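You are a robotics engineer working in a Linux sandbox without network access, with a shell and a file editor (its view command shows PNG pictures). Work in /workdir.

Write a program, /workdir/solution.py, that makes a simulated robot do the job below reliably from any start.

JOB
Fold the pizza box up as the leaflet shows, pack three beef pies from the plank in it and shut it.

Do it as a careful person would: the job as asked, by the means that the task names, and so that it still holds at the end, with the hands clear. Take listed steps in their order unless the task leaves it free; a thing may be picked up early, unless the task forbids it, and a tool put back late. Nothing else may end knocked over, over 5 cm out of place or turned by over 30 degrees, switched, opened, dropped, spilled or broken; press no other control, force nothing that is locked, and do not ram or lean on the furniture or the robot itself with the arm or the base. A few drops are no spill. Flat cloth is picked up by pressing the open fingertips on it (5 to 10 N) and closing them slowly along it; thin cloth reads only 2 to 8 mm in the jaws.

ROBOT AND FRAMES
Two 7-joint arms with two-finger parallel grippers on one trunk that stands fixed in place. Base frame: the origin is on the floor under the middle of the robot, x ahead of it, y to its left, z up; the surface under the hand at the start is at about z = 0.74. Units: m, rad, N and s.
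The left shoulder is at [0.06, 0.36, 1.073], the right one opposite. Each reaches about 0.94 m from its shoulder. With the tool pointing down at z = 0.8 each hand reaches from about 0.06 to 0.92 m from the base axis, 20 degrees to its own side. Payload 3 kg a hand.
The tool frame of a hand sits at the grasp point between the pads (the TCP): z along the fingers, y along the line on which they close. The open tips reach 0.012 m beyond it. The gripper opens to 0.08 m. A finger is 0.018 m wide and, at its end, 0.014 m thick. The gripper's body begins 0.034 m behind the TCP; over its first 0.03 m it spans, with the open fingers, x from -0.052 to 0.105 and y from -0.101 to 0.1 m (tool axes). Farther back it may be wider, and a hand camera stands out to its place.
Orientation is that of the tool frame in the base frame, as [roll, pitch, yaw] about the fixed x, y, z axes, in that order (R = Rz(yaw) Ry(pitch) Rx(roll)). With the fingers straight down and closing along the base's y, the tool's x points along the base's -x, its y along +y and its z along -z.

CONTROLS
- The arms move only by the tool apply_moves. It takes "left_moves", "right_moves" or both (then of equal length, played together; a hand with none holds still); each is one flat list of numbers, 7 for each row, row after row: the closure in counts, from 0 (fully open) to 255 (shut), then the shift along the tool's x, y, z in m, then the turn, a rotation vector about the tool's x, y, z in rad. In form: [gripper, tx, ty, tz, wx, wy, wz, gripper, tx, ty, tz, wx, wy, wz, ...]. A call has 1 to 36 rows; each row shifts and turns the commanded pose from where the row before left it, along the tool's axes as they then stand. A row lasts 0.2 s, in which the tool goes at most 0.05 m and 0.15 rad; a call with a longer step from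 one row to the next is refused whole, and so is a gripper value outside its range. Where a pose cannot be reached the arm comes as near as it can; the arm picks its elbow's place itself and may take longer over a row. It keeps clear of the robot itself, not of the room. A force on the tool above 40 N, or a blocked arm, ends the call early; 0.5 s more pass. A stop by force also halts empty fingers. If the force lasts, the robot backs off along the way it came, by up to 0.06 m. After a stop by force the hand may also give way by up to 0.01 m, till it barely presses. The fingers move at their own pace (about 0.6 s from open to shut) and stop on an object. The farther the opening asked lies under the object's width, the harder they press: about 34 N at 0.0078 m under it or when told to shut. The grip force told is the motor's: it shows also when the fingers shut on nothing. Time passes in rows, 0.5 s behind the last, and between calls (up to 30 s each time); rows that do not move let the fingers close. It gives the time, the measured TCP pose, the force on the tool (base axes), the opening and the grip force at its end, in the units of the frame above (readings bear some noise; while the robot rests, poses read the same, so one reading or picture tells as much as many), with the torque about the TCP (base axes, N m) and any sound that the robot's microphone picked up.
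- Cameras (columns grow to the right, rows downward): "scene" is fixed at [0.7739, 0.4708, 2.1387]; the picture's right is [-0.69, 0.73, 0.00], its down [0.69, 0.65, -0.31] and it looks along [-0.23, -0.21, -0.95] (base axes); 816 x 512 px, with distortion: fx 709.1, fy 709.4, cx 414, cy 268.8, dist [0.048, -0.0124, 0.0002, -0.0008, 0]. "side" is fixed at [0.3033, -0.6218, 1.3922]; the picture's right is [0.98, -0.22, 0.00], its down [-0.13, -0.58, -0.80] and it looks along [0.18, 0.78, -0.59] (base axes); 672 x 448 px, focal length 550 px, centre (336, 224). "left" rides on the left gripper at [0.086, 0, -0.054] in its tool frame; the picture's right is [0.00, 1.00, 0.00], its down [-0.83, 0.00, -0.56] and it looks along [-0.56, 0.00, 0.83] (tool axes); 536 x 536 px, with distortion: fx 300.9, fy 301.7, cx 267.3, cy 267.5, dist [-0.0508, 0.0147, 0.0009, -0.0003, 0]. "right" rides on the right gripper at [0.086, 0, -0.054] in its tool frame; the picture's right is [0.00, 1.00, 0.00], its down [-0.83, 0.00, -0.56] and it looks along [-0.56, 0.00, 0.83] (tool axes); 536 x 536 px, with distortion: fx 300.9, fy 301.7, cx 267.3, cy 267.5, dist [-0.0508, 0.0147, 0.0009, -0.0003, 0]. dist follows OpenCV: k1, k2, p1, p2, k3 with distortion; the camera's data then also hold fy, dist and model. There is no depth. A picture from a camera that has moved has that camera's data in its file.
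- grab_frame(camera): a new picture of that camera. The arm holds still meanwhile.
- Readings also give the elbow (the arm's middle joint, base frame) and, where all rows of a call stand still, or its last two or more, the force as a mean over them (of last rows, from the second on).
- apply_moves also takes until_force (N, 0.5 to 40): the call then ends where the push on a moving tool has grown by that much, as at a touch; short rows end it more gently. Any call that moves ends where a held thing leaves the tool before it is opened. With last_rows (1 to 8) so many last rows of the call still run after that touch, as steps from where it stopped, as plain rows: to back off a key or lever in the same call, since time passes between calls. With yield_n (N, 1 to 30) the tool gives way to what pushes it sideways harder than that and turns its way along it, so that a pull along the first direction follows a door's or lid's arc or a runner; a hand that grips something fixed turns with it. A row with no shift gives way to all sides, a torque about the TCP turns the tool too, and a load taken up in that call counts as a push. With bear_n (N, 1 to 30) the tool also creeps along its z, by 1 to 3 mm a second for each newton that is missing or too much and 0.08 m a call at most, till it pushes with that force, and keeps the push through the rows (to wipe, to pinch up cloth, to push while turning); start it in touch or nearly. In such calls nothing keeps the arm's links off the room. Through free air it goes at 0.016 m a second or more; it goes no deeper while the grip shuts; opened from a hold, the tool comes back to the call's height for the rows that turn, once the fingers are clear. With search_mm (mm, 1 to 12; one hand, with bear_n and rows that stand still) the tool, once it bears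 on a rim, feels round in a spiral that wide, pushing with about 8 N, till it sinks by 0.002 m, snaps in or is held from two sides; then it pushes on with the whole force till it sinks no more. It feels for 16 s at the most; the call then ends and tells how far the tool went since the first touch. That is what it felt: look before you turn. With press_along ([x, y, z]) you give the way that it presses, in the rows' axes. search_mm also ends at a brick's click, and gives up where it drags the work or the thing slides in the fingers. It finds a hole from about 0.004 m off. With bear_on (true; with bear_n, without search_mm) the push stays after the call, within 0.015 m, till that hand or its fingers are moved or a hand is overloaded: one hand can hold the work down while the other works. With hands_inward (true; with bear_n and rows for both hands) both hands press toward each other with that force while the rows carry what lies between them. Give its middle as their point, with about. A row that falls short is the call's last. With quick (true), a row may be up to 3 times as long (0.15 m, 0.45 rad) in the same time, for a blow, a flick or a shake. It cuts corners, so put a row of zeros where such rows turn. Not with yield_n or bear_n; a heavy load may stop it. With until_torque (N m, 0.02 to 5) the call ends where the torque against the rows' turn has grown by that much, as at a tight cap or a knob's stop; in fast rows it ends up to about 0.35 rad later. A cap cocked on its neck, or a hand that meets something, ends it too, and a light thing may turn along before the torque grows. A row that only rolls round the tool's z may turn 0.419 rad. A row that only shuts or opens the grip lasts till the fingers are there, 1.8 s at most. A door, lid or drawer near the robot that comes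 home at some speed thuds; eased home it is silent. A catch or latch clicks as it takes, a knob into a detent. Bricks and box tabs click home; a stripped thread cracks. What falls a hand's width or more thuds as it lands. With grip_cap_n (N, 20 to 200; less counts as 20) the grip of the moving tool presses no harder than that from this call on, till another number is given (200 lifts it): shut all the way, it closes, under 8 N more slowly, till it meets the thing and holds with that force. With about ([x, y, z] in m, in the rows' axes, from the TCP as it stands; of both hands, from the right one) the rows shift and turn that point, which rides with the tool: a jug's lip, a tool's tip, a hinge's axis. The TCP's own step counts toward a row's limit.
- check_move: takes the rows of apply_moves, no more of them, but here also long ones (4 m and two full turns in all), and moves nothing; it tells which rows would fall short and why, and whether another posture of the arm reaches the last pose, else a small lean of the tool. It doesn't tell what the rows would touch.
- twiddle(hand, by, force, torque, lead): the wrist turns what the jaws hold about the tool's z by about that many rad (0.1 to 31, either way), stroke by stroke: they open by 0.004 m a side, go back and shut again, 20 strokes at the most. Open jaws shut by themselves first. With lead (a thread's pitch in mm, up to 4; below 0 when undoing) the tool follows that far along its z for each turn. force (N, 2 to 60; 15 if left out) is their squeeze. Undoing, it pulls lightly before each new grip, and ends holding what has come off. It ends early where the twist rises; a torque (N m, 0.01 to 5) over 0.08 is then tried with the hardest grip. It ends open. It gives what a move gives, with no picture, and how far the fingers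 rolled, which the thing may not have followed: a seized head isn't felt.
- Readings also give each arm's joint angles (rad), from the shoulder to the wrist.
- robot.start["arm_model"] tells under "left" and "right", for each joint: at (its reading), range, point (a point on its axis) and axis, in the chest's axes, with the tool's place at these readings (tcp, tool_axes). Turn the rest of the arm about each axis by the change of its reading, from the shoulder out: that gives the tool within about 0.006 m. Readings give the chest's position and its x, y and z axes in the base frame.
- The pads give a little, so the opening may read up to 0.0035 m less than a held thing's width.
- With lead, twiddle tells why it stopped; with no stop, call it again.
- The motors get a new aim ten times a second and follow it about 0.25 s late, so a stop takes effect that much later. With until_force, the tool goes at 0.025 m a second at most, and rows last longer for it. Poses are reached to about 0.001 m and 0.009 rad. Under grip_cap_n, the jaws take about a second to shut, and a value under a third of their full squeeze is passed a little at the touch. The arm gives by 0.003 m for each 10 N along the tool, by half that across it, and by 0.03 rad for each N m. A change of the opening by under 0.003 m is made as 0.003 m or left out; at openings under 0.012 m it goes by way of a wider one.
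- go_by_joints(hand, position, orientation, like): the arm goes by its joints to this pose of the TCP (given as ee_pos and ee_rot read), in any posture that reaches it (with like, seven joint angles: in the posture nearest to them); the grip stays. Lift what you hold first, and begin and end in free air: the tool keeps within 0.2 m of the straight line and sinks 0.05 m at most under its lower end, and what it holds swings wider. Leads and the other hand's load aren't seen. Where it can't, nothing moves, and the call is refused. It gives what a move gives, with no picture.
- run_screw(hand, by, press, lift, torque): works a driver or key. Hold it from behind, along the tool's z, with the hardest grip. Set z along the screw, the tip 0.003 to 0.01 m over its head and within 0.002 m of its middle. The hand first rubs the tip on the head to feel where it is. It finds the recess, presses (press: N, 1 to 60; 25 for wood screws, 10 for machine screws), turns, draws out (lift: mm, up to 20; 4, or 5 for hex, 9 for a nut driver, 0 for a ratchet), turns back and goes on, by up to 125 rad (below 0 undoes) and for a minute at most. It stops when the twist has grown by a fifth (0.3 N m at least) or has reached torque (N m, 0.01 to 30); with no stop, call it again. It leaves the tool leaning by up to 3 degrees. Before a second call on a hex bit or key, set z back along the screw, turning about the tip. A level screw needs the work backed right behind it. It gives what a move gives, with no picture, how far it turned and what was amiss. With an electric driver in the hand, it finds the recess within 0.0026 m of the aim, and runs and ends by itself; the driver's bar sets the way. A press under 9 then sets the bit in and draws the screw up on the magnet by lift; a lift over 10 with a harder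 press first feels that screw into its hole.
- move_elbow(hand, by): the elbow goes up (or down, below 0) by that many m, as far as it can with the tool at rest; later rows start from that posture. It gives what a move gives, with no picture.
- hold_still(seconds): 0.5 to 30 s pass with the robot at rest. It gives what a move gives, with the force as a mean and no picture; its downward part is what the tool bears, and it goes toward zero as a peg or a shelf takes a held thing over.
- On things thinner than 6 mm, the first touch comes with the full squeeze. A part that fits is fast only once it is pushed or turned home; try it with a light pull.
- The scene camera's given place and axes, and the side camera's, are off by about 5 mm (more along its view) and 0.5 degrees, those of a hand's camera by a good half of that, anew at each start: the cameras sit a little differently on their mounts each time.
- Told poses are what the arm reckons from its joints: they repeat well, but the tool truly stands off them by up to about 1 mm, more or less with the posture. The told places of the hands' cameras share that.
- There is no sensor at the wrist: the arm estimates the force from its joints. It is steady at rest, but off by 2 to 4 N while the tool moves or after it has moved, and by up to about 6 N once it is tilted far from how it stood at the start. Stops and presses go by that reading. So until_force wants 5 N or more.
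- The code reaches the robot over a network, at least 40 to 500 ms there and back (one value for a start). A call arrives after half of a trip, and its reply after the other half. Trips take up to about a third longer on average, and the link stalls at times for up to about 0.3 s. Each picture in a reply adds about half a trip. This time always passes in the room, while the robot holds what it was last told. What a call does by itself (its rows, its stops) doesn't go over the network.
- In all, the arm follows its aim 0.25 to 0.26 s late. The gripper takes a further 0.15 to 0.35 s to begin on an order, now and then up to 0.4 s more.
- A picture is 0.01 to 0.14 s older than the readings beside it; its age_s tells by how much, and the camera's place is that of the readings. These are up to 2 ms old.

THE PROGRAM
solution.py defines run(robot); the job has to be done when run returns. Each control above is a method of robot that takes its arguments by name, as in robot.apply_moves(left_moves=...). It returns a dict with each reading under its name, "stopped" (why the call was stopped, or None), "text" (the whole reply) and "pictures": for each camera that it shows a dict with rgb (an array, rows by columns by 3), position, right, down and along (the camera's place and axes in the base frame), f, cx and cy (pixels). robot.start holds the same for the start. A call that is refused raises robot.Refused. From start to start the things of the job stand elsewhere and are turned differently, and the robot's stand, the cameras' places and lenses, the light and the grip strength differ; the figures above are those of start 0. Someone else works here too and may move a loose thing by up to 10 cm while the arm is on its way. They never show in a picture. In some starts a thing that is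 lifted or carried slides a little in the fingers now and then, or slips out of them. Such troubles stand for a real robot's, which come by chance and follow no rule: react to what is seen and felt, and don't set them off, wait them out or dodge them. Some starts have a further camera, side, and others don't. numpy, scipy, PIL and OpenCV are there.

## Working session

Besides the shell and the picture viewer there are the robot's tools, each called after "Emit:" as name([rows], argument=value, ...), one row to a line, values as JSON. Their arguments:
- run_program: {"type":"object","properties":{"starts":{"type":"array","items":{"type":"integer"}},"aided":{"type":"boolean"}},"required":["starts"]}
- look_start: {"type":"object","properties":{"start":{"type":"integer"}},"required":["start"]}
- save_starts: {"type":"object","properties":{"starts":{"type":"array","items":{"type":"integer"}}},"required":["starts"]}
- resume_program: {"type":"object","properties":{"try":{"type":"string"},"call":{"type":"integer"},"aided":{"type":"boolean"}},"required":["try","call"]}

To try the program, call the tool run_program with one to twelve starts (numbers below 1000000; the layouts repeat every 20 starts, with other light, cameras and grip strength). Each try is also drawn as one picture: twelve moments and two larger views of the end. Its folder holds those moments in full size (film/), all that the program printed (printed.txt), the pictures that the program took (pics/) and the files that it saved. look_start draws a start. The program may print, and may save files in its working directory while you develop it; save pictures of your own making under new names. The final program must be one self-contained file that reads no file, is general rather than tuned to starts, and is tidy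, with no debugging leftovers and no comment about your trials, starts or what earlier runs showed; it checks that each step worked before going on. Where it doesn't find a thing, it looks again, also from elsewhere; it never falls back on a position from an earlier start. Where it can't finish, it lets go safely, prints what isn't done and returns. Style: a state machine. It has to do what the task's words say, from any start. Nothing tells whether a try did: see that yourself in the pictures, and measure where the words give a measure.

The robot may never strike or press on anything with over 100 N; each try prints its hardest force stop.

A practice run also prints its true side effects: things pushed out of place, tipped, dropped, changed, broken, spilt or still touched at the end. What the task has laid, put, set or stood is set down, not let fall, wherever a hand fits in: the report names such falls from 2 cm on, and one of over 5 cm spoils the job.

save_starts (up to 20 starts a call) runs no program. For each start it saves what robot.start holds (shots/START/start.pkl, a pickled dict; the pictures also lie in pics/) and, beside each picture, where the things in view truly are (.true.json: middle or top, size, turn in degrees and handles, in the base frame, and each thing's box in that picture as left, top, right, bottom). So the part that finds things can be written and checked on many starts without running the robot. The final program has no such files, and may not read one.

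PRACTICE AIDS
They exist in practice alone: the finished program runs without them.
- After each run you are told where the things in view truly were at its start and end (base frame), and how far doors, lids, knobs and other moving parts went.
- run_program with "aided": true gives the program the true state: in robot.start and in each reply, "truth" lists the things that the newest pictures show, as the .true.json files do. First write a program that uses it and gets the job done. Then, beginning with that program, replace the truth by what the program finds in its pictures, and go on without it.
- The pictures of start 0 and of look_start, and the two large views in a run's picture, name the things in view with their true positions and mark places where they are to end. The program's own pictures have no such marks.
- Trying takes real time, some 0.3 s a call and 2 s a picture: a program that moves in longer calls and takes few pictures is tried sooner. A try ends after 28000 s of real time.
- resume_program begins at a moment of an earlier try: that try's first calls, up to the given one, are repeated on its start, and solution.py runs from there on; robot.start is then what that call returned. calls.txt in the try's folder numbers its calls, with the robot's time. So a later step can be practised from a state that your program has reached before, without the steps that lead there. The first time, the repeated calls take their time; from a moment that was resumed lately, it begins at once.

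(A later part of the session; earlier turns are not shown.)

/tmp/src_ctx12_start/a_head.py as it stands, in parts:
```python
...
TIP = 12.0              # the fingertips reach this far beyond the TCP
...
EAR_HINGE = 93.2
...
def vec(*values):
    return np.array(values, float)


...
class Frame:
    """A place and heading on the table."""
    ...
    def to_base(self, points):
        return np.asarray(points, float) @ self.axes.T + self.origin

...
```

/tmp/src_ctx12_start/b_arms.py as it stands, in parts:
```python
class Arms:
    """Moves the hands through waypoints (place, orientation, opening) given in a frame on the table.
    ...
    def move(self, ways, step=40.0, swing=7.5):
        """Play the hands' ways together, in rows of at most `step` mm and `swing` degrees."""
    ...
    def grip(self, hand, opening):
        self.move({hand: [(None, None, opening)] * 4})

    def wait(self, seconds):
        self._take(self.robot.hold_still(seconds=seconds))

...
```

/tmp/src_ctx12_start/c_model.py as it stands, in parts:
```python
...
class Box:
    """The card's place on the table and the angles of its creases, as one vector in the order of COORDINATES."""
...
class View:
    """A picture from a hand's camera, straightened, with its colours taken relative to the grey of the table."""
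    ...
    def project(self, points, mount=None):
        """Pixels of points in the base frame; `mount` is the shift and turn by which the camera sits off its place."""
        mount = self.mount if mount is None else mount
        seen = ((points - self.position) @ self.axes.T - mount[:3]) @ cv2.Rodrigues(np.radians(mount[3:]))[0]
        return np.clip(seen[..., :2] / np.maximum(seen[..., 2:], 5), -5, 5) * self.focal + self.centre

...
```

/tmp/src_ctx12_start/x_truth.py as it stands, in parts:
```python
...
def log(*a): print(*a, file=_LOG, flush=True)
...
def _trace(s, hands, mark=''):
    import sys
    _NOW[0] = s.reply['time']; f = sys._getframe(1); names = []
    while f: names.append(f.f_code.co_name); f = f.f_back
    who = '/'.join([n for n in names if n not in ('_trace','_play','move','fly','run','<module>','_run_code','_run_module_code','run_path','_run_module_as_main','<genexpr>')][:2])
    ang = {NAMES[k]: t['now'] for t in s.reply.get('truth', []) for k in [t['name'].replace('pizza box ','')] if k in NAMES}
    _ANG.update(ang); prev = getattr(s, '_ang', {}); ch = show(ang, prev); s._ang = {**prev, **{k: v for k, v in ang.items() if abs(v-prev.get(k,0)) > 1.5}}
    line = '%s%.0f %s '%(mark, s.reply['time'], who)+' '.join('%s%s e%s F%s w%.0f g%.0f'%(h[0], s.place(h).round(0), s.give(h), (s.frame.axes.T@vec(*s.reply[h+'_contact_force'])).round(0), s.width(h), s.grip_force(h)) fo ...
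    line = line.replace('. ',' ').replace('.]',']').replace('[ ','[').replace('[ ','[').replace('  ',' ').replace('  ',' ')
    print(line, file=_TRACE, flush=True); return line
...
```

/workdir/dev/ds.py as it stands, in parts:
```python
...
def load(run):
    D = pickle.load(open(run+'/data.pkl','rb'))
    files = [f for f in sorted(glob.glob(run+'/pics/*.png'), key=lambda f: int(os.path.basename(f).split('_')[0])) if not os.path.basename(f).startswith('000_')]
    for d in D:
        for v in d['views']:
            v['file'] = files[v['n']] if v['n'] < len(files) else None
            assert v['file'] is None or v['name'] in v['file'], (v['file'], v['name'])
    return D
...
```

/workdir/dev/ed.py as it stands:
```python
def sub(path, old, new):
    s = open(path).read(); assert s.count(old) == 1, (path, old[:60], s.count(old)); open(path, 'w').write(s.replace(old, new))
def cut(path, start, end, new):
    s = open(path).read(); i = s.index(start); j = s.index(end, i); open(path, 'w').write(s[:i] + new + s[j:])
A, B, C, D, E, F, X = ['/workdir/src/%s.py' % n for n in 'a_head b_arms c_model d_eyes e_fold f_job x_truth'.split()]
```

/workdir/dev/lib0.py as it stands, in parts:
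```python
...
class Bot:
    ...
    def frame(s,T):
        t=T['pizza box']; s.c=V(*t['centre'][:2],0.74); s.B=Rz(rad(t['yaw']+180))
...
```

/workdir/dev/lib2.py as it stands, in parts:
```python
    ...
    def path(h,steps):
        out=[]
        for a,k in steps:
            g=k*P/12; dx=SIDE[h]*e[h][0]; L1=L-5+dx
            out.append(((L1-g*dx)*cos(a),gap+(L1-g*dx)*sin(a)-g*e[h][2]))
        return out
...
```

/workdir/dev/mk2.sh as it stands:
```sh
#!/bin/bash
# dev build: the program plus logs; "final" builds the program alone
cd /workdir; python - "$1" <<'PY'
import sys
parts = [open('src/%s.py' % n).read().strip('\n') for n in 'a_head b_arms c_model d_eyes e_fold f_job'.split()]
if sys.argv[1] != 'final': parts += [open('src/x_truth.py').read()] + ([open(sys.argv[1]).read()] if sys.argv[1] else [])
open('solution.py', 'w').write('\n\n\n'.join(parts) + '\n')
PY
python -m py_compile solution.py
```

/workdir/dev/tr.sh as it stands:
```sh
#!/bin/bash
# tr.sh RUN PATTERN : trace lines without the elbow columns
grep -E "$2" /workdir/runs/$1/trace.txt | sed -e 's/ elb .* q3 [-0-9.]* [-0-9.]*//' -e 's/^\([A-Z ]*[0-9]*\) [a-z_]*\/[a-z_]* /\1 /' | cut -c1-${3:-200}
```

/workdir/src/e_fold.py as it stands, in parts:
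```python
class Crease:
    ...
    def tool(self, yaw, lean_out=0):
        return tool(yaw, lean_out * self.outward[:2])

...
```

Emit:
resume_program(try="097_start30", call=149, aided=true)

```text
start 30: the program ran to its end; ended at 384 s after 21 calls; force stops 0; side effects: pz box front is still touched; pz box inner is still touched; picture: runs/101_start30/film.png
truly, at the start (base frame, m): pizza box middle [0.606, 0.196, 0.741], turned 171.0 degrees; beef pie middle [0.68, 0.505, 0.766], turned -94.0 degrees; pizza box inside top [0.606, 0.194, 0.743], turned 171.0 degrees; beef pie middle [0.581, 0.499, 0.766], turned -54.0 degrees; beef pie middle [0.484, 0.517, 0.766], turned -14.0 degrees; pizza box back wall middle [0.588, 0.077, 0.741], turned to -0.0 degrees (shut 90.0, open 0.0); pizza box right back ear middle [0.474, 0.095, 0.741], turned to 0.0 degrees (shut 90.0, open 0.0); pizza box right side middle [0.492, 0.214, 0.741], turned to 0.0 degrees (shut 90.0, open 0.0); pizza box left back ear middle [0.702, 0.06, 0.741], turned to 0.0 degrees (shut 90.0, open 0.0); pizza box lid middle [0.57, -0.037, 0.741], turned to 0.0 degrees (shut 90.0, open 0.0); plank middle [0.581, 0.505, 0.746], turned 86.0 degrees; pizza box left side middle [0.72, 0.178, 0.741], turned to 0.0 degrees (shut 90.0, open 0.0); pizza box right front ear middle [0.511, 0.335, 0.741], turned to -0.0 degrees (shut 90.0, open 0.0); pizza box right lid wing middle [0.465, -0.024, 0.741], turned to 0.0 degrees (shut 90.0, open 0.0); pizza box left lid wing middle [0.674, -0.057, 0.741], turned to 0.0 degrees (shut 90.0, open 0.0); pizza box front wall middle [0.625, 0.315, 0.741], turned to -0.0 degrees (shut 90.0, open 0.0)
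truly, at the end (base frame, m): pizza box middle [0.501, -0.01, 0.742], turned 180.0 degrees; beef pie middle [0.68, 0.505, 0.766], turned -94.0 degrees; pizza box inside top [0.501, -0.011, 0.743], turned 180.0 degrees; beef pie middle [0.581, 0.499, 0.766], turned -54.0 degrees; beef pie middle [0.484, 0.517, 0.766], turned -14.0 degrees; pizza box inner wall middle [0.502, 0.071, 0.774], turned to 104.4 degrees (shut 90.0, open 0.0); pizza box front wall middle [0.502, 0.088, 0.766], turned to 88.1 degrees (shut 90.0, open 0.0); pizza box wall top middle [0.502, 0.086, 0.792], turned to 46.4 degrees (shut 90.0, open 0.0); pizza box right front ear middle [0.438, 0.084, 0.767], turned to 89.4 degrees (shut 90.0, open 0.0); pizza box left front ear middle [0.565, 0.084, 0.767], turned to 89.4 degrees (shut 90.0, open 0.0); pizza box right back ear middle [0.435, -0.102, 0.767], turned to 90.8 degrees (shut 90.0, open 0.0); pizza box left back ear middle [0.567, -0.103, 0.767], turned to 91.0 degrees (shut 90.0, open 0.0); pizza box back wall middle [0.501, -0.13, 0.741], turned to 0.1 degrees (shut 90.0, open 0.0); pizza box right side middle [0.409, -0.009, 0.766], turned to 87.4 degrees (shut 90.0, open 0.0); pizza box left side middle [0.594, -0.01, 0.766], turned to 87.4 degrees (shut 90.0, open 0.0); pizza box lid middle [0.5, -0.246, 0.741], turned to -0.0 degrees (shut 90.0, open 0.0)
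truly, parts that move: pizza box back wall turns from 90 (shut) to 0 (open) degrees: -0 at the start, -1 to 1.8 on the way, 0.1 at the end; pizza box right back ear turns from 90 (shut) to 0 (open) degrees: 0 at the start, 0 to 91.6 on the way, 90.8 at the end; pizza box right side turns from 90 (shut) to 0 (open) degrees: 0 at the start, 0 to 88 on the way, 87.4 at the end; pizza box left back ear turns from 90 (shut) to 0 (open) degrees: 0 at the start, 0 to 91.8 on the way, 91 at the end; pizza box lid turns from 90 (shut) to 0 (open) degrees: 0 at the start, -0.5 to 0.1 on the way, -0 at the end; pizza box left side turns from 90 (shut) to 0 (open) degrees: 0 at the start, 0 to 88 on the way, 87.4 at the end; pizza box right front ear turns from 90 (shut) to 0 (open) degrees: -0 at the start, -0 to 89.4 on the way, 89.4 at the end; pizza box right lid wing turns from 90 (shut) to 0 (open) degrees: 0 at the start, 0 to 0.2 on the way, 0.2 at the end
```

```bash
cd /workdir; dev/tr.sh 101_start30 "."; cat runs/101_start30/log.txt
```

```text
346 l[-0 91 26] e[-0.2 -0.8 0.7] F[1 -1 1] w9 g35 front=91 inner=121 top=59 nBe=91 fBe=92 back=2 nS=88 fS=88
346 l[-0 91 26] e[-0.2 -0.8 0.7] F[1 -1 1] w9 g35 
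348 l[-1 93 25] e[-0.8 0.1 0 ] F[-0 0 -2] w9 g35 back=-1
350 l[-0 93 20] e[-0.3 -0.2 5.1] F[-4 3 13] w9 g35 
351 l[0 93 20] e[0.1 -0.5 8.1] F[-6 5 19] w9 g36 
353 l[0 93 20] e[0.4 -0.7 12.2] F[-7 6 27] w9 g35 
355 l[0 92 20] e[0.5 -0.8 12.5] F[1 0 0] w12 g3 top=55
359 l[0 92 26] e[0.3 -0.4 1.1] F[-0 -1 2] w9 g34 top=59 back=2
359 l[0 92 26] e[0.3 -0.4 1.1] F[-0 -1 2] w9 g34 
361 l[0 94 25] e[0.5 0.3 0.2] F[1 -1 -1] w9 g34 back=-1
363 l[1 93 20] e[0.8 -0.3 5.3] F[-0 2 10] w9 g34 
365 l[1 93 20] e[0.9 -0.4 8.2] F[-2 4 20] w9 g34 
366 l[1 93 20] e[1 -0.5 12.1] F[-6 6 29] w9 g34 
369 l[1 93 20] e[0.9 -0.6 12.5] F[1 0 1] w12 g3 top=55
372 l[-0 92 25] e[-0.1 -0.1 0.2] F[1 -1 -1] w10 g15 top=59 back=1
374 l[1 93 25] e[0.7 0 0 ] F[0 -1 -0] w9 g13 
376 l[1 93 22] e[1 -0.6 6.5] F[-1 2 14] w9 g13 
377 l[1 93 20] e[1.4 -0.5 8 ] F[-2 3 17] w9 g13 inner=119 top=61
379 l[2 93 20] e[1.6 -0.6 11.7] F[-6 5 27] w9 g13 
382 l[2 93 20] e[1.9 -0.6 12.1] F[0 1 3] w12 g3 top=57
384 l[0 93 25] e[0.4 -0.1 -0.2] F[1 -1 -1] w30 g2 inner=104 front=88 top=46
9 clicks 0
9 clicks 0
8 clicks 0
```

```bash
cd /workdir; cat > /tmp/x3.py <<'EOF'
def run(robot):
    arms = Arms(robot); arms.opening['left'] = 23
    arms.frame = Frame(501, -18, 0.1) if robot.start['time'] < 330 else Frame(499.5, -19.5, -0.2)
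    def astride(height, opening, lean=0):
        axes = tool(0, (0, lean))
        return vec(0, EAR_HINGE, 48) - axes @ (0, 0, TIP - 48 + height), axes, opening
    for w in (10, 10):
        arms.move({'left': [astride(13, 22, -5)] * 2 + [astride(13, w, -5)] * 5})
        arms.move({'left': [astride(13, w, lean) for lean in (-2, 1, 4, 4, 1, -2, -5, -5)]})
        for h, lean in ((9, -4), (5, -3), (2, -2), (0, -1), (-2, 0), (-4, 0)):
            if arms.clicks < 2: arms.move({'left': [astride(h, w, lean)] * 2}, step=5)
        log(w, 'clicks', arms.clicks)
        if arms.clicks >= 2: break
    arms.move({'left': [astride(13, 30)] * 5})
EOF
dev/mk2.sh /tmp/x3.py
```

```text
(no output)
```

Emit:
resume_program(try="097_start30", call=149, aided=true)

```text
start 30: the program ran to its end; ended at 376 s after 19 calls; force stops 0; side effects: pz box front is still touched; pz box inner is still touched; picture: runs/102_start30/film.png
truly, at the start (base frame, m): pizza box middle [0.606, 0.196, 0.741], turned 171.0 degrees; beef pie middle [0.68, 0.505, 0.766], turned -94.0 degrees; pizza box inside top [0.606, 0.194, 0.743], turned 171.0 degrees; beef pie middle [0.581, 0.499, 0.766], turned -54.0 degrees; beef pie middle [0.484, 0.517, 0.766], turned -14.0 degrees; pizza box back wall middle [0.588, 0.077, 0.741], turned to -0.0 degrees (shut 90.0, open 0.0); pizza box right back ear middle [0.474, 0.095, 0.741], turned to 0.0 degrees (shut 90.0, open 0.0); pizza box right side middle [0.492, 0.214, 0.741], turned to 0.0 degrees (shut 90.0, open 0.0); pizza box left back ear middle [0.702, 0.06, 0.741], turned to 0.0 degrees (shut 90.0, open 0.0); pizza box lid middle [0.57, -0.037, 0.741], turned to 0.0 degrees (shut 90.0, open 0.0); plank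 middle [0.581, 0.505, 0.746], turned 86.0 degrees; pizza box left side middle [0.72, 0.178, 0.741], turned to 0.0 degrees (shut 90.0, open 0.0); pizza box right front ear middle [0.511, 0.335, 0.741], turned to -0.0 degrees (shut 90.0, open 0.0); pizza box right lid wing middle [0.465, -0.024, 0.741], turned to 0.0 degrees (shut 90.0, open 0.0); pizza box left lid wing middle [0.674, -0.057, 0.741], turned to 0.0 degrees (shut 90.0, open 0.0); pizza box front wall middle [0.625, 0.315, 0.741], turned to -0.0 degrees (shut 90.0, open 0.0)
truly, at the end (base frame, m): pizza box middle [0.502, -0.01, 0.742], turned -180.0 degrees; beef pie middle [0.68, 0.505, 0.766], turned -94.0 degrees; pizza box inside top [0.502, -0.011, 0.744], turned -180.0 degrees; beef pie middle [0.581, 0.499, 0.766], turned -54.0 degrees; beef pie middle [0.484, 0.517, 0.766], turned -14.0 degrees; pizza box inner wall middle [0.502, 0.071, 0.775], turned to 100.4 degrees (shut 90.0, open 0.0); pizza box front wall middle [0.502, 0.088, 0.767], turned to 87.9 degrees (shut 90.0, open 0.0); pizza box wall top middle [0.502, 0.086, 0.794], turned to 51.0 degrees (shut 90.0, open 0.0); pizza box right front ear middle [0.438, 0.084, 0.768], turned to 89.4 degrees (shut 90.0, open 0.0); pizza box left front ear middle [0.565, 0.084, 0.768], turned to 89.4 degrees (shut 90.0, open 0.0); pizza box right back ear middle [0.436, -0.103, 0.767], turned to 90.8 degrees (shut 90.0, open 0.0); pizza box left back ear middle [0.568, -0.102, 0.767], turned to 91.0 degrees (shut 90.0, open 0.0); pizza box back wall middle [0.502, -0.13, 0.742], turned to 0.4 degrees (shut 90.0, open 0.0); pizza box right side middle [0.409, -0.01, 0.767], turned to 87.6 degrees (shut 90.0, open 0.0); pizza box left side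 middle [0.594, -0.01, 0.767], turned to 87.6 degrees (shut 90.0, open 0.0); pizza box lid middle [0.502, -0.246, 0.741], turned to 0.1 degrees (shut 90.0, open 0.0)
truly, parts that move: pizza box back wall turns from 90 (shut) to 0 (open) degrees: -0 at the start, -0.2 to 1.3 on the way, 0.4 at the end; pizza box right back ear turns from 90 (shut) to 0 (open) degrees: 0 at the start, 0 to 91.6 on the way, 90.8 at the end; pizza box right side turns from 90 (shut) to 0 (open) degrees: 0 at the start, 0 to 88.3 on the way, 87.6 at the end; pizza box left back ear turns from 90 (shut) to 0 (open) degrees: 0 at the start, 0 to 91.8 on the way, 91 at the end; pizza box lid turns from 90 (shut) to 0 (open) degrees: 0 at the start, 0 to 0.2 on the way, 0.1 at the end; pizza box left side turns from 90 (shut) to 0 (open) degrees: 0 at the start, 0 to 88.3 on the way, 87.6 at the end; pizza box right front ear turns from 90 (shut) to 0 (open) degrees: -0 at the start, -0 to 89.4 on the way, 89.4 at the end; pizza box right lid wing turns from 90 (shut) to 0 (open) degrees: 0 at the start, 0 to 0.2 on the way, 0.2 at the end
```

Emit:
resume_program(try="100_start42", call=145, aided=true)

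```text
start 42: the program ran to its end; ended at 340 s after 17 calls; force stops 0; side effects: none; picture: runs/103_start42/film.png
truly, at the start (base frame, m): pizza box middle [0.652, 0.174, 0.741], turned 174.0 degrees; beef pie middle [0.641, 0.607, 0.766], turned 166.0 degrees; pizza box inside top [0.652, 0.172, 0.743], turned 174.0 degrees; beef pie middle [0.544, 0.626, 0.766], turned 126.0 degrees; beef pie middle [0.446, 0.621, 0.766], turned 86.0 degrees; pizza box right back ear middle [0.524, 0.067, 0.741], turned to 0.0 degrees (shut 90.0, open 0.0); pizza box right lid wing middle [0.52, -0.052, 0.741], turned to 0.0 degrees (shut 90.0, open 0.0); pizza box right side middle [0.537, 0.187, 0.741], turned to 0.0 degrees (shut 90.0, open 0.0); pizza box back wall middle [0.639, 0.054, 0.741], turned to -0.0 degrees (shut 90.0, open 0.0); pizza box lid middle [0.626, -0.061, 0.741], turned to 0.0 degrees (shut 90.0, open 0.0); pizza box right front ear middle [0.551, 0.309, 0.741], turned to -0.0 degrees (shut 90.0, open 0.0); pizza box lid flap middle [0.613, -0.171, 0.741], turned to 0.0 degrees (shut 90.0, open 0.0); plank middle [0.544, 0.62, 0.746], turned -94.0 degrees; pizza box left back ear middle [0.753, 0.042, 0.741], turned to 0.0 degrees (shut 90.0, open 0.0); pizza box left lid wing middle [0.73, -0.076, 0.741], turned to 0.0 degrees (shut 90.0, open 0.0); pizza box front wall middle [0.666, 0.294, 0.741], turned to -0.0 degrees (shut 90.0, open 0.0)
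truly, at the end (base frame, m): pizza box middle [0.503, -0.015, 0.742], turned -179.0 degrees; beef pie middle [0.641, 0.607, 0.766], turned 166.0 degrees; pizza box inside top [0.503, -0.017, 0.743], turned -179.0 degrees; beef pie middle [0.544, 0.626, 0.766], turned 126.0 degrees; beef pie middle [0.446, 0.621, 0.766], turned 86.0 degrees; pizza box front wall middle [0.502, 0.082, 0.766], turned to 89.7 degrees (shut 90.0, open 0.0); pizza box inner wall middle [0.502, 0.074, 0.768], turned to 107.6 degrees (shut 90.0, open 0.0); pizza box wall top middle [0.502, 0.078, 0.791], turned to 70.1 degrees (shut 90.0, open 0.0); pizza box right front ear middle [0.439, 0.077, 0.766], turned to 89.7 degrees (shut 90.0, open 0.0); pizza box left front ear middle [0.565, 0.079, 0.766], turned to 89.7 degrees (shut 90.0, open 0.0); pizza box right back ear middle [0.439, -0.109, 0.766], turned to 90.7 degrees (shut 90.0, open 0.0); pizza box left back ear middle [0.569, -0.108, 0.766], turned to 89.8 degrees (shut 90.0, open 0.0); pizza box back wall middle [0.504, -0.136, 0.742], turned to -0.1 degrees (shut 90.0, open 0.0); pizza box right side middle [0.411, -0.016, 0.766], turned to 88.3 degrees (shut 90.0, open 0.0); pizza box left side middle [0.595, -0.014, 0.766], turned to 88.3 degrees (shut 90.0, open 0.0); pizza box lid middle [0.505, -0.251, 0.741], turned to 0.1 degrees (shut 90.0, open 0.0)
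truly, parts that move: pizza box right back ear turns from 90 (shut) to 0 (open) degrees: 0 at the start, 0 to 95.3 on the way, 90.7 at the end; pizza box right lid wing turns from 90 (shut) to 0 (open) degrees: 0 at the start, 0 to 0 on the way, 0 at the end; pizza box right side turns from 90 (shut) to 0 (open) degrees: 0 at the start, 0 to 91.7 on the way, 88.3 at the end; pizza box back wall turns from 90 (shut) to 0 (open) degrees: -0 at the start, -1.2 to 0.2 on the way, -0.1 at the end; pizza box lid turns from 90 (shut) to 0 (open) degrees: 0 at the start, -0.4 to 0.1 on the way, 0.1 at the end; pizza box right front ear turns from 90 (shut) to 0 (open) degrees: -0 at the start, -0 to 91.3 on the way, 89.7 at the end; pizza box lid flap turns from 90 (shut) to 0 (open) degrees: 0 at the start, 0 to 0 on the way, 0 at the end; pizza box left back ear turns from 90 (shut) to 0 (open) degrees: 0 at the start, 0 to 94.8 on the way, 89.8 at the end
```

```bash
cd /workdir; for r in 102_start30 103_start42; do dev/tr.sh $r "." | uniq; cat runs/$r/log.txt; done
```

```text
347 l[-0 95 26] e[-0.4 -0.1 0.4] F[0 1 0] w10 g10 front=91 inner=120 top=59 nBe=91 fBe=91 nS=88 fS=88
347 l[-0 95 26] e[-0.4 -0.1 0.4] F[0 1 0] w10 g10 
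350 l[-1 95 25] e[-0.6 0.1 0.2] F[1 1 0] w10 g11 
352 l[-0 96 22] e[-0 0.4 0.7] F[1 2 2] w10 g10 
353 l[0 95 20] e[0.1 -0 3.2] F[0 3 7] w10 g7 
356 l[0 94 20] e[0.5 0 6 ] F[-4 2 13] w10 g6 
357 l[2 93 20] e[1.7 -0.9 7.5] F[-3 1 15] w10 g2 inner=113 top=66
359 l[2 93 19] e[1.8 -0.6 9.3] F[-4 3 20] w11 g5 inner=110 top=68
360 l[2 93 19] e[1.9 -0.6 11.1] F[-4 3 23] w11 g5 inner=108
364 l[0 95 25] e[0.4 -0 0.1] F[1 0 1] w9 g32 inner=120 top=60
366 l[1 95 26] e[1.2 -0.2 1.2] F[1 -2 2] w9 g31 
367 l[1 95 22] e[0.6 0 1.3] F[-0 1 3] w9 g32 
369 l[1 95 22] e[0.9 -0 5.3] F[-3 1 10] w9 g31 
370 l[1 95 22] e[1 0.3 8.3] F[-4 4 19] w9 g31 
371 l[1 95 22] e[1.4 0.7 10.3] F[-6 5 22] w9 g31 
372 l[2 94 22] e[1.8 0.8 12.2] F[-5 6 28] w9 g30 
374 l[2 94 22] e[1.8 0.7 13.9] F[-7 7 32] w9 g30 
376 l[0 94 24] e[0.2 0.3 -0.7] F[1 -1 -2] w30 g1 inner=100 front=88 top=51
10 clicks 0
10 clicks 0
316 l[0 96 25] e[0.2 1 -0.4] F[-0 2 4] w19 g16 inner=93 front=90 top=75 fFe=91 nFe=91 nBe=91 fBe=90 fS=88 nS=88
319 l[-0 96 24] e[-0.2 1.2 -1.4] F[0 -0 4] w14 g14 inner=104 top=69
321 l[-0 97 24] e[-0.1 1.4 2.5] F[-3 1 13] w14 g12 
322 l[1 96 20] e[0.9 1.3 2.7] F[-1 2 14] w14 g12 inner=106
323 l[1 96 20] e[1.1 1.6 5.6] F[-4 5 21] w12 g10 
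324 l[1 96 19] e[1.3 2.1 7.4] F[-4 6 23] w12 g10 
326 l[2 95 19] e[1.7 1.4 9.1] F[-3 8 27] w12 g10 
327 l[2 94 19] e[2.1 0.9 11.1] F[-7 9 32] w12 g10 
330 l[-0 96 23] e[-0.1 0.6 -2.2] F[-1 0 -0] w12 g7 
332 l[-0 96 23] e[-0.4 0.4 -2.2] F[-0 0 1] w12 g7 inner=108
333 l[0 96 22] e[0.3 0.7 0.5] F[-2 1 7] w12 g6 
334 l[1 96 20] e[0.9 0.8 2.5] F[-1 0 11] w12 g6 
336 l[1 96 19] e[0.9 1.2 5.4] F[-3 4 19] w12 g6 
337 l[1 95 19] e[1.2 1.6 7.3] F[-6 5 23] w12 g7 
338 l[1 95 19] e[1.4 1.6 9 ] F[-6 8 29] w13 g9 
339 l[1 94 19] e[1.5 1.2 11 ] F[-7 8 32] w13 g9 
340 l[-0 94 22] e[-0.1 1.1 -2.9] F[-0 -0 -1] w30 g0 
10 clicks 0
10 clicks 0
```

```bash
cd /workdir; python - <<'EOF'
import pickle, numpy as np, cv2, glob, os
print(os.listdir('runs/094_start42')); fs=sorted(glob.glob('runs/094_start42/pics/*')); print(len(fs), fs[:6])
print(open('dev/ed.py').read()[:50]); print(os.listdir('dev'))
EOF
```

```text
['log.txt', 'film', 'calls.txt', 'solution.py', 'trace.txt', 'data.pkl', 'printed.txt', 'pics', 'film.png']
136 ['runs/094_start42/pics/000_left.json', 'runs/094_start42/pics/000_left.png', 'runs/094_start42/pics/000_right.json', 'runs/094_start42/pics/000_right.png', 'runs/094_start42/pics/000_scene.json', 'runs/094_start42/pics/000_scene.png']
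def sub(path, old, new):
    s = open(path).read()
['geo.py', 'x3.py', 'y1.py', 'e15.py', 'lib3.py', 'e2.py', 'mk2.sh', 'lib4.py', 'walls.py', 'e4.py', 'e13.py', 'maps.py', 'e12.py', 'ds.py', 'e1.py', 'v1.py', 'cam.py', 'e3.py', 'tr.sh', 'e11.py', 'x1.py', 'rs.py', 'lib0.py', 'x5.py', 'x4.py', 'e16.py', 'mk.sh', 'v2.py', 'e8.py', 'lib2.py', 'e7.py', 'run.py', 'mont.py', 'e5.py', 'e6.py', 'x2.py', 'y2.py', 'e9.py', 'lib1.py', 'e14.py', 'ed.py', 'e10.py', 'res.py', 'last.sh', 'y3.py', 'e17.py', 'v0.py']
```

```bash
cd /workdir; cat > /tmp/rect.py <<'EOF'
import pickle, numpy as np, cv2, glob, json, sys
sys.path.insert(0,'/workdir'); 
src = open('/workdir/src/a_head.py').read()+'\n'+open('/workdir/src/c_model.py').read(); exec(src)
D = pickle.load(open('runs/094_start42/data.pkl','rb'))
d = [d for d in D if d['tag']=='place'][-1]
pics = sorted(f for f in glob.glob('runs/094_start42/pics/*.png') if not f.split('/')[-1].startswith('000'))
out=[]
for v in d['views']:
    if v['name']!='left': continue
    f = pics[v['n']]; p = dict(v, rgb=cv2.imread(f)[...,::-1])
    V = View('left', p, d['mounts']['left']); box = Box(d['seen'])
    matrix = np.vstack([np.c_[np.diag(V.focal), V.centre], (0, 0, 1)])
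    rgb = cv2.undistort(np.ascontiguousarray(p['rgb']), matrix, vec(*p.get('dist', [0] * 5)))
    us, vs = np.meshgrid(np.arange(-100,100,0.2), np.arange(70,110,0.2)); g = box.frame.to_base(np.dstack([us,vs,np.full(us.shape,3.)]))
    im = cv2.remap(rgb, V.project(g).astype(np.float32), None, cv2.INTER_CUBIC)
    for vv in (80,90,100): im[int((vv-70)/0.2), ::20] = (255,0,0)
    out.append(im)
    us, vs = np.meshgrid(np.arange(-100,100,0.2), np.arange(185,210,0.2)); g = box.frame.to_base(np.dstack([us,vs,np.full(us.shape,3.)]))
    im = cv2.remap(rgb, V.project(g).astype(np.float32), None, cv2.INTER_CUBIC)
    for vv in (190,200): im[int((vv-185)/0.2), ::20] = (255,0,0)
    out.append(im)
cv2.imwrite('/tmp/slots.png', np.vstack(out)[...,::-1])
EOF
python /tmp/rect.py
```

```text
(no output)
```

View /tmp/slots.png

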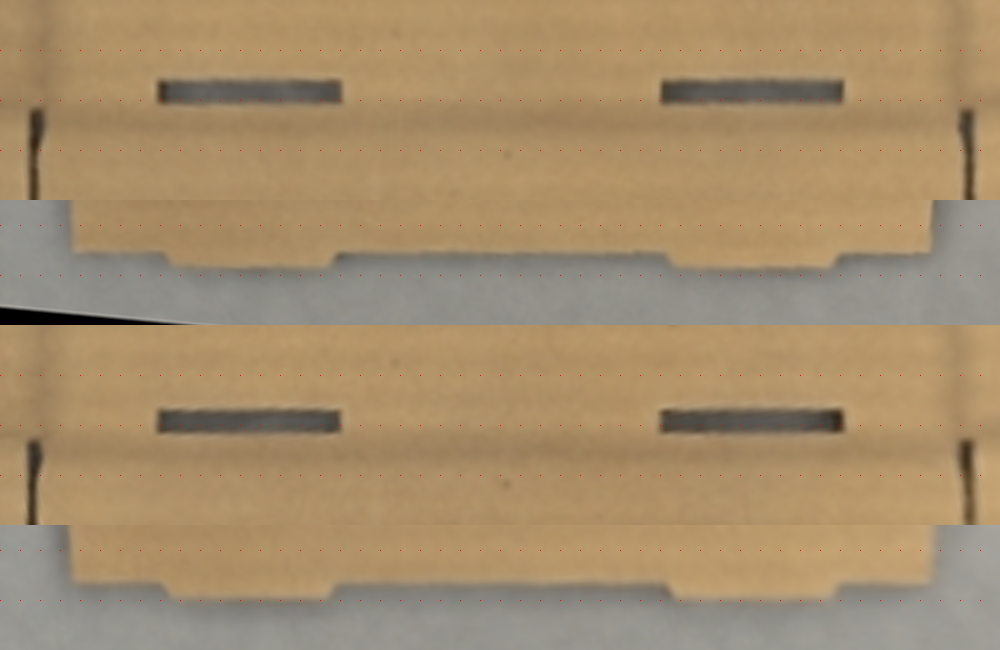

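```bash
cd /workdir; sed -i "s/F%s w%.0f g%.0f/F%s w%.1f g%.0f/" src/x_truth.py; cat > /tmp/x3.py <<'EOF'
def run(robot):
    arms = Arms(robot); arms.opening['left'] = 23
    arms.frame = Frame(501, -18, 0.1) if robot.start['time'] < 330 else Frame(499.5, -19.5, -0.2)
    def astride(height, opening, lean=0):
        axes = tool(0, (0, lean))
        return vec(0, EAR_HINGE, height) - axes @ (0, 0, TIP), axes, opening
    for w in (9.4, 9.4):
        arms.move({'left': [astride(13, 22, -5)] * 2 + [astride(13, 6, -5)] * 5 + [astride(13, 6, lean) for lean in (-2, 1, 4, 4, 2, 0, 0)]})
        arms.grip('left', w)
        for h in (3, 0, -4):
            if arms.clicks < 2: arms.move({'left': [astride(h, w)] * 3}, step=5)
        log(w, 'clicks', arms.clicks)
        if arms.clicks >= 2: break
    arms.move({'left': [astride(13, 30)] * 5})
EOF
dev/mk2.sh /tmp/x3.py
```

```text
(no output)
```

Emit:
resume_program(try="097_start30", call=149, aided=true)

```text
start 30: the program ran to its end; ended at 366 s after 11 calls; force stops 0; side effects: pz box front is still touched; pz box inner is still touched; picture: runs/104_start30/film.png
truly, at the start (base frame, m): pizza box middle [0.606, 0.196, 0.741], turned 171.0 degrees; beef pie middle [0.68, 0.505, 0.766], turned -94.0 degrees; pizza box inside top [0.606, 0.194, 0.743], turned 171.0 degrees; beef pie middle [0.581, 0.499, 0.766], turned -54.0 degrees; beef pie middle [0.484, 0.517, 0.766], turned -14.0 degrees; pizza box back wall middle [0.588, 0.077, 0.741], turned to -0.0 degrees (shut 90.0, open 0.0); pizza box right back ear middle [0.474, 0.095, 0.741], turned to 0.0 degrees (shut 90.0, open 0.0); pizza box right side middle [0.492, 0.214, 0.741], turned to 0.0 degrees (shut 90.0, open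 0.0); pizza box left back ear middle [0.702, 0.06, 0.741], turned to 0.0 degrees (shut 90.0, open 0.0); pizza box lid middle [0.57, -0.037, 0.741], turned to 0.0 degrees (shut 90.0, open 0.0); plank middle [0.581, 0.505, 0.746], turned 86.0 degrees; pizza box left side middle [0.72, 0.178, 0.741], turned to 0.0 degrees (shut 90.0, open 0.0); pizza box right front ear middle [0.511, 0.335, 0.741], turned to -0.0 degrees (shut 90.0, open 0.0); pizza box right lid wing middle [0.465, -0.024, 0.741], turned to 0.0 degrees (shut 90.0, open 0.0); pizza box left lid wing middle [0.674, -0.057, 0.741], turned to 0.0 degrees (shut 90.0, open 0.0); pizza box front wall middle [0.625, 0.315, 0.741], turned to -0.0 degrees (shut 90.0, open 0.0)
truly, at the end (base frame, m): pizza box middle [0.501, -0.01, 0.742], turned 180.0 degrees; beef pie middle [0.68, 0.505, 0.766], turned -94.0 degrees; pizza box inside top [0.501, -0.012, 0.744], turned 180.0 degrees; beef pie middle [0.581, 0.499, 0.766], turned -54.0 degrees; beef pie middle [0.484, 0.517, 0.766], turned -14.0 degrees; pizza box inner wall middle [0.502, 0.07, 0.776], turned to 102.8 degrees (shut 90.0, open 0.0); pizza box front wall middle [0.502, 0.087, 0.768], turned to 88.0 degrees (shut 90.0, open 0.0); pizza box wall top middle [0.502, 0.085, 0.794], turned to 48.0 degrees (shut 90.0, open 0.0); pizza box right front ear middle [0.438, 0.083, 0.769], turned to 89.4 degrees (shut 90.0, open 0.0); pizza box left front ear middle [0.565, 0.083, 0.769], turned to 89.4 degrees (shut 90.0, open 0.0); pizza box right back ear middle [0.436, -0.103, 0.767], turned to 90.9 degrees (shut 90.0, open 0.0); pizza box left back ear middle [0.567, -0.103, 0.767], turned to 91.1 degrees (shut 90.0, open 0.0); pizza box back wall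 middle [0.501, -0.131, 0.742], turned to 0.4 degrees (shut 90.0, open 0.0); pizza box right side middle [0.409, -0.01, 0.767], turned to 87.4 degrees (shut 90.0, open 0.0); pizza box left side middle [0.594, -0.011, 0.767], turned to 87.4 degrees (shut 90.0, open 0.0); pizza box lid middle [0.501, -0.247, 0.741], turned to 0.1 degrees (shut 90.0, open 0.0)
truly, parts that move: pizza box back wall turns from 90 (shut) to 0 (open) degrees: -0 at the start, -0.7 to 0.5 on the way, 0.4 at the end; pizza box right back ear turns from 90 (shut) to 0 (open) degrees: 0 at the start, 0 to 91.6 on the way, 90.9 at the end; pizza box right side turns from 90 (shut) to 0 (open) degrees: 0 at the start, 0 to 88.1 on the way, 87.4 at the end; pizza box left back ear turns from 90 (shut) to 0 (open) degrees: 0 at the start, 0 to 91.8 on the way, 91.1 at the end; pizza box lid turns from 90 (shut) to 0 (open) degrees: 0 at the start, -0.3 to 0.4 on the way, 0.1 at the end; pizza box left side turns from 90 (shut) to 0 (open) degrees: 0 at the start, 0 to 88.1 on the way, 87.4 at the end; pizza box right front ear turns from 90 (shut) to 0 (open) degrees: -0 at the start, -0 to 89.4 on the way, 89.4 at the end; pizza box right lid wing turns from 90 (shut) to 0 (open) degrees: 0 at the start, 0 to 0.2 on the way, 0.2 at the end
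```

Emit:
resume_program(try="100_start42", call=145, aided=true)

```text
start 42: the program ran to its end; ended at 337 s after 12 calls; force stops 0; side effects: pz box front is still touched; pz box inner is still touched; picture: runs/105_start42/film.png
truly, at the start (base frame, m): pizza box middle [0.652, 0.174, 0.741], turned 174.0 degrees; beef pie middle [0.641, 0.607, 0.766], turned 166.0 degrees; pizza box inside top [0.652, 0.172, 0.743], turned 174.0 degrees; beef pie middle [0.544, 0.626, 0.766], turned 126.0 degrees; beef pie middle [0.446, 0.621, 0.766], turned 86.0 degrees; pizza box right back ear middle [0.524, 0.067, 0.741], turned to 0.0 degrees (shut 90.0, open 0.0); pizza box right lid wing middle [0.52, -0.052, 0.741], turned to 0.0 degrees (shut 90.0, open 0.0); pizza box right side middle [0.537, 0.187, 0.741], turned to 0.0 degrees (shut 90.0, open 0.0); pizza box back wall middle [0.639, 0.054, 0.741], turned to -0.0 degrees (shut 90.0, open 0.0); pizza box lid middle [0.626, -0.061, 0.741], turned to 0.0 degrees (shut 90.0, open 0.0); pizza box right front ear middle [0.551, 0.309, 0.741], turned to -0.0 degrees (shut 90.0, open 0.0); pizza box lid flap middle [0.613, -0.171, 0.741], turned to 0.0 degrees (shut 90.0, open 0.0); plank middle [0.544, 0.62, 0.746], turned -94.0 degrees; pizza box left back ear middle [0.753, 0.042, 0.741], turned to 0.0 degrees (shut 90.0, open 0.0); pizza box left lid wing middle [0.73, -0.076, 0.741], turned to 0.0 degrees (shut 90.0, open 0.0); pizza box front wall middle [0.666, 0.294, 0.741], turned to -0.0 degrees (shut 90.0, open 0.0)
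truly, at the end (base frame, m): pizza box middle [0.499, -0.008, 0.741], turned -180.0 degrees; beef pie middle [0.641, 0.607, 0.766], turned 166.0 degrees; pizza box inside top [0.499, -0.01, 0.743], turned -180.0 degrees; beef pie middle [0.544, 0.626, 0.766], turned 126.0 degrees; beef pie middle [0.446, 0.621, 0.766], turned 86.0 degrees; pizza box inner wall middle [0.499, 0.073, 0.772], turned to 87.1 degrees (shut 90.0, open 0.0); pizza box front wall middle [0.499, 0.089, 0.766], turned to 87.8 degrees (shut 90.0, open 0.0); pizza box wall top middle [0.499, 0.087, 0.791], turned to 66.7 degrees (shut 90.0, open 0.0); pizza box left front ear middle [0.562, 0.085, 0.767], turned to 89.4 degrees (shut 90.0, open 0.0); pizza box right front ear middle [0.436, 0.085, 0.767], turned to 89.4 degrees (shut 90.0, open 0.0); pizza box left back ear middle [0.565, -0.102, 0.766], turned to 89.4 degrees (shut 90.0, open 0.0); pizza box right back ear middle [0.434, -0.102, 0.766], turned to 90.3 degrees (shut 90.0, open 0.0); pizza box back wall middle [0.499, -0.129, 0.741], turned to 0.0 degrees (shut 90.0, open 0.0); pizza box left side middle [0.592, -0.008, 0.766], turned to 87.9 degrees (shut 90.0, open 0.0); pizza box right side middle [0.407, -0.009, 0.766], turned to 87.9 degrees (shut 90.0, open 0.0); pizza box lid middle [0.5, -0.245, 0.741], turned to -0.0 degrees (shut 90.0, open 0.0)
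truly, parts that move: pizza box right back ear turns from 90 (shut) to 0 (open) degrees: 0 at the start, 0 to 91.3 on the way, 90.3 at the end; pizza box right lid wing turns from 90 (shut) to 0 (open) degrees: 0 at the start, 0 to 0.2 on the way, 0.2 at the end; pizza box right side turns from 90 (shut) to 0 (open) degrees: 0 at the start, 0 to 89.8 on the way, 87.9 at the end; pizza box back wall turns from 90 (shut) to 0 (open) degrees: -0 at the start, -0.1 to 0.1 on the way, 0 at the end; pizza box lid turns from 90 (shut) to 0 (open) degrees: 0 at the start, 0 to 0.1 on the way, -0 at the end; pizza box right front ear turns from 90 (shut) to 0 (open) degrees: -0 at the start, -0 to 89.4 on the way, 89.4 at the end; pizza box lid flap turns from 90 (shut) to 0 (open) degrees: 0 at the start, 0 to 0 on the way, 0 at the end; pizza box left back ear turns from 90 (shut) to 0 (open) degrees: 0 at the start, 0 to 90.4 on the way, 89.4 at the end
```

```bash
cd /workdir; for r in 104_start30 105_start42; do dev/tr.sh $r "." | uniq; cat runs/$r/log.txt; done
```

```text
346 l[1 93 25] e[0.9 -0.6 -0.3] F[1 -0 -1] w9.0 g20 front=90 inner=120 top=59 nBe=91 fBe=92 nS=88 fS=88
348 grip l[1 93 25] e[0.9 -0.5 -0.1] F[0 -0 -1] w11.7 g2 top=56
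350 l[1 92 21] e[0.8 -1 6.2] F[-3 4 18] w9.0 g33 top=59
352 l[1 92 21] e[0.9 -1.1 9.1] F[-5 5 20] w9.0 g33 
353 l[1 92 21] e[1 -1.2 13 ] F[-7 7 30] w9.0 g33 
358 l[0 93 24] e[0.4 -0.3 -0.6] F[1 1 -2] w9.0 g20 
360 grip l[0 93 25] e[0.1 -0.4 0.3] F[1 1 -2] w10.5 g6 top=56
361 l[1 92 20] e[1.3 -0.8 5.2] F[-2 3 12] w10.5 g5 top=58
363 l[1 92 20] e[1.5 -1.1 8.1] F[-2 5 18] w10.5 g7 inner=118
364 l[2 92 19] e[1.6 -1.1 11.3] F[-6 6 27] w10.9 g7 inner=114 top=64
366 l[0 92 24] e[0.3 -0.9 -0.7] F[1 -1 -1] w30.4 g2 inner=103 front=88 top=48
9.4 clicks 0
9.4 clicks 0
318 l[0 94 24] e[0.2 0.9 -1 ] F[-2 0 4] w9.2 g10 front=90 inner=108 top=72 nBe=91 fBe=90 fS=88 nS=88
320 grip l[0 94 24] e[0.1 0.9 -1.2] F[-1 1 1] w11.2 g7 top=70
323 l[1 93 19] e[1.3 0.3 4.3] F[-3 4 11] w11.2 g5 
324 l[1 93 19] e[1.4 0.3 7.2] F[-2 5 17] w11.2 g5 
325 l[1 93 19] e[1.5 0.2 11.1] F[-6 7 27] w11.6 g6 
329 l[0 93 25] e[0.4 0.1 0.1] F[-1 -0 0] w9.2 g12 
331 grip l[0 93 25] e[0.5 0.1 0.3] F[-0 1 0] w10.6 g7 
333 l[1 93 19] e[1.3 -0.1 4.4] F[-1 2 11] w10.6 g6 
334 l[1 93 19] e[1.3 -0.2 7.3] F[-2 4 17] w10.6 g7 
335 l[2 93 19] e[1.6 -0.3 11.1] F[-5 7 27] w10.6 g7 
337 l[-0 93 25] e[-0 -0.1 -0.4] F[-0 -0 1] w30.0 g1 inner=87 front=88 top=67
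9.4 clicks 0
9.4 clicks 0
```

```bash
cd /workdir; cat > /tmp/x3.py <<'EOF'
def run(robot):
    arms = Arms(robot); arms.opening['left'] = 23
    arms.frame = Frame(501, -18, 0.1) if robot.start['time'] < 330 else Frame(499.5, -19.5, -0.2)
    def astride(height, opening, lean=0):
        axes = tool(0, (0, lean))
        return vec(0, EAR_HINGE, height) - axes @ (0, 0, TIP), axes, opening
    arms.move({'left': [(vec(0, 86, z + TIP),) for z in (3, -1, -5.5, -5.5)]}, step=4)
    for _ in range(4):
        arms.wait(3); arms.move({'left': [(vec(0, 86, -5.5 + TIP),)]})
    for w in (8, 8, 8):
        arms.move({'left': [astride(13, 22, -5)] * 2 + [astride(13, w, -5)] * 5 + [astride(13, w, lean) for lean in (-2, 1, 4, 4, 2, 0, 0)]})
        for h in (3, -1, -5.5):
            if arms.clicks < 2: arms.move({'left': [astride(h, w)] * 3}, step=5)
        for _ in range(2):
            if arms.clicks < 2: arms.wait(3); arms.move({'left': [astride(h, w)]})
        log(w, 'clicks', arms.clicks)
        if arms.clicks >= 2: break
    arms.move({'left': [astride(13, 30)] * 5})
EOF
dev/mk2.sh /tmp/x3.py
```

```text
(no output)
```

Emit:
resume_program(try="097_start30", call=149, aided=true)

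```text
start 30: the program ran to its end; ended at 380 s after 17 calls; force stops 0; side effects: none; picture: runs/106_start30/film.png
truly, at the start (base frame, m): pizza box middle [0.606, 0.196, 0.741], turned 171.0 degrees; beef pie middle [0.68, 0.505, 0.766], turned -94.0 degrees; pizza box inside top [0.606, 0.194, 0.743], turned 171.0 degrees; beef pie middle [0.581, 0.499, 0.766], turned -54.0 degrees; beef pie middle [0.484, 0.517, 0.766], turned -14.0 degrees; pizza box back wall middle [0.588, 0.077, 0.741], turned to -0.0 degrees (shut 90.0, open 0.0); pizza box right back ear middle [0.474, 0.095, 0.741], turned to 0.0 degrees (shut 90.0, open 0.0); pizza box right side middle [0.492, 0.214, 0.741], turned to 0.0 degrees (shut 90.0, open 0.0); pizza box left back ear middle [0.702, 0.06, 0.741], turned to 0.0 degrees (shut 90.0, open 0.0); pizza box lid middle [0.57, -0.037, 0.741], turned to 0.0 degrees (shut 90.0, open 0.0); plank middle [0.581, 0.505, 0.746], turned 86.0 degrees; pizza box left side middle [0.72, 0.178, 0.741], turned to 0.0 degrees (shut 90.0, open 0.0); pizza box right front ear middle [0.511, 0.335, 0.741], turned to -0.0 degrees (shut 90.0, open 0.0); pizza box right lid wing middle [0.465, -0.024, 0.741], turned to 0.0 degrees (shut 90.0, open 0.0); pizza box left lid wing middle [0.674, -0.057, 0.741], turned to 0.0 degrees (shut 90.0, open 0.0); pizza box front wall middle [0.625, 0.315, 0.741], turned to -0.0 degrees (shut 90.0, open 0.0)
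truly, at the end (base frame, m): pizza box middle [0.501, -0.019, 0.742], turned 180.0 degrees; beef pie middle [0.68, 0.505, 0.766], turned -94.0 degrees; pizza box inside top [0.501, -0.021, 0.743], turned 180.0 degrees; beef pie middle [0.581, 0.499, 0.766], turned -54.0 degrees; beef pie middle [0.484, 0.517, 0.766], turned -14.0 degrees; pizza box front wall middle [0.501, 0.078, 0.766], turned to 89.5 degrees (shut 90.0, open 0.0); pizza box inner wall middle [0.501, 0.071, 0.767], turned to 100.1 degrees (shut 90.0, open 0.0); pizza box wall top middle [0.501, 0.074, 0.79], turned to 78.9 degrees (shut 90.0, open 0.0); pizza box right front ear middle [0.439, 0.074, 0.766], turned to 89.6 degrees (shut 90.0, open 0.0); pizza box left front ear middle [0.564, 0.074, 0.766], turned to 89.6 degrees (shut 90.0, open 0.0); pizza box right back ear middle [0.436, -0.112, 0.766], turned to 91.2 degrees (shut 90.0, open 0.0); pizza box left back ear middle [0.566, -0.112, 0.766], turned to 91.4 degrees (shut 90.0, open 0.0); pizza box back wall middle [0.501, -0.14, 0.742], turned to -0.1 degrees (shut 90.0, open 0.0); pizza box right side middle [0.409, -0.019, 0.766], turned to 88.8 degrees (shut 90.0, open 0.0); pizza box left side middle [0.593, -0.019, 0.766], turned to 88.8 degrees (shut 90.0, open 0.0); pizza box lid middle [0.501, -0.255, 0.741], turned to 0.1 degrees (shut 90.0, open 0.0)
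truly, parts that move: pizza box back wall turns from 90 (shut) to 0 (open) degrees: -0 at the start, -1.9 to 0.8 on the way, -0.1 at the end; pizza box right back ear turns from 90 (shut) to 0 (open) degrees: 0 at the start, 0 to 91.6 on the way, 91.2 at the end; pizza box right side turns from 90 (shut) to 0 (open) degrees: 0 at the start, 0 to 88.8 on the way, 88.8 at the end; pizza box left back ear turns from 90 (shut) to 0 (open) degrees: 0 at the start, 0 to 91.8 on the way, 91.4 at the end; pizza box lid turns from 90 (shut) to 0 (open) degrees: 0 at the start, -0.9 to 0.7 on the way, 0.1 at the end; pizza box left side turns from 90 (shut) to 0 (open) degrees: 0 at the start, 0 to 88.8 on the way, 88.8 at the end; pizza box right front ear turns from 90 (shut) to 0 (open) degrees: -0 at the start, -0 to 89.6 on the way, 89.6 at the end; pizza box right lid wing turns from 90 (shut) to 0 (open) degrees: 0 at the start, 0 to 0.2 on the way, 0.2 at the end
```

```bash
cd /workdir; for r in 106_start30; do dev/tr.sh $r "." | uniq; cat runs/$r/log.txt; done
```

```text
344 l[1 84 19] e[0.6 -1.6 12.6] F[-9 5 30] w24.6 g6 inner=92 front=88 top=69 nBe=92 fBe=92 nS=88 fS=88
349 l[1 84 18] e[0.9 -1.8 11.9] F[-7 4 28] w24.6 g6 inner=86 top=76
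354 l[1 84 18] e[1.3 -1.8 11.4] F[-6 4 27] w24.2 g6 inner=82 top=81 back=-2
358 l[2 84 18] e[1.7 -1.9 11.2] F[-4 4 26] w24.2 g7 inner=79 top=83
363 l[2 84 18] e[1.9 -2 11 ] F[-4 3 25] w24.2 g6 inner=77 top=85
369 l[0 93 25] e[0.2 -0.1 0 ] F[1 -0 -1] w9.4 g17 inner=110 top=70
369 l[0 93 25] e[0.2 -0.1 0 ] F[1 -0 -1] w9.4 g17 
370 l[0 93 19] e[0.5 -0.6 4.1] F[-2 2 8] w9.4 g17 back=-0
372 l[0 93 19] e[0.5 -0.6 8 ] F[-4 3 17] w9.4 g17 
373 l[0 92 18] e[0.5 -0.9 11.7] F[-7 5 26] w9.4 g18 inner=102 top=78
378 l[1 92 18] e[0.9 -1.1 11.5] F[-6 4 25] w9.4 g17 inner=101 top=80
380 l[0 93 25] e[0.2 0.1 0.2] F[-0 1 -0] w30.4 g0 
8 clicks 2
```

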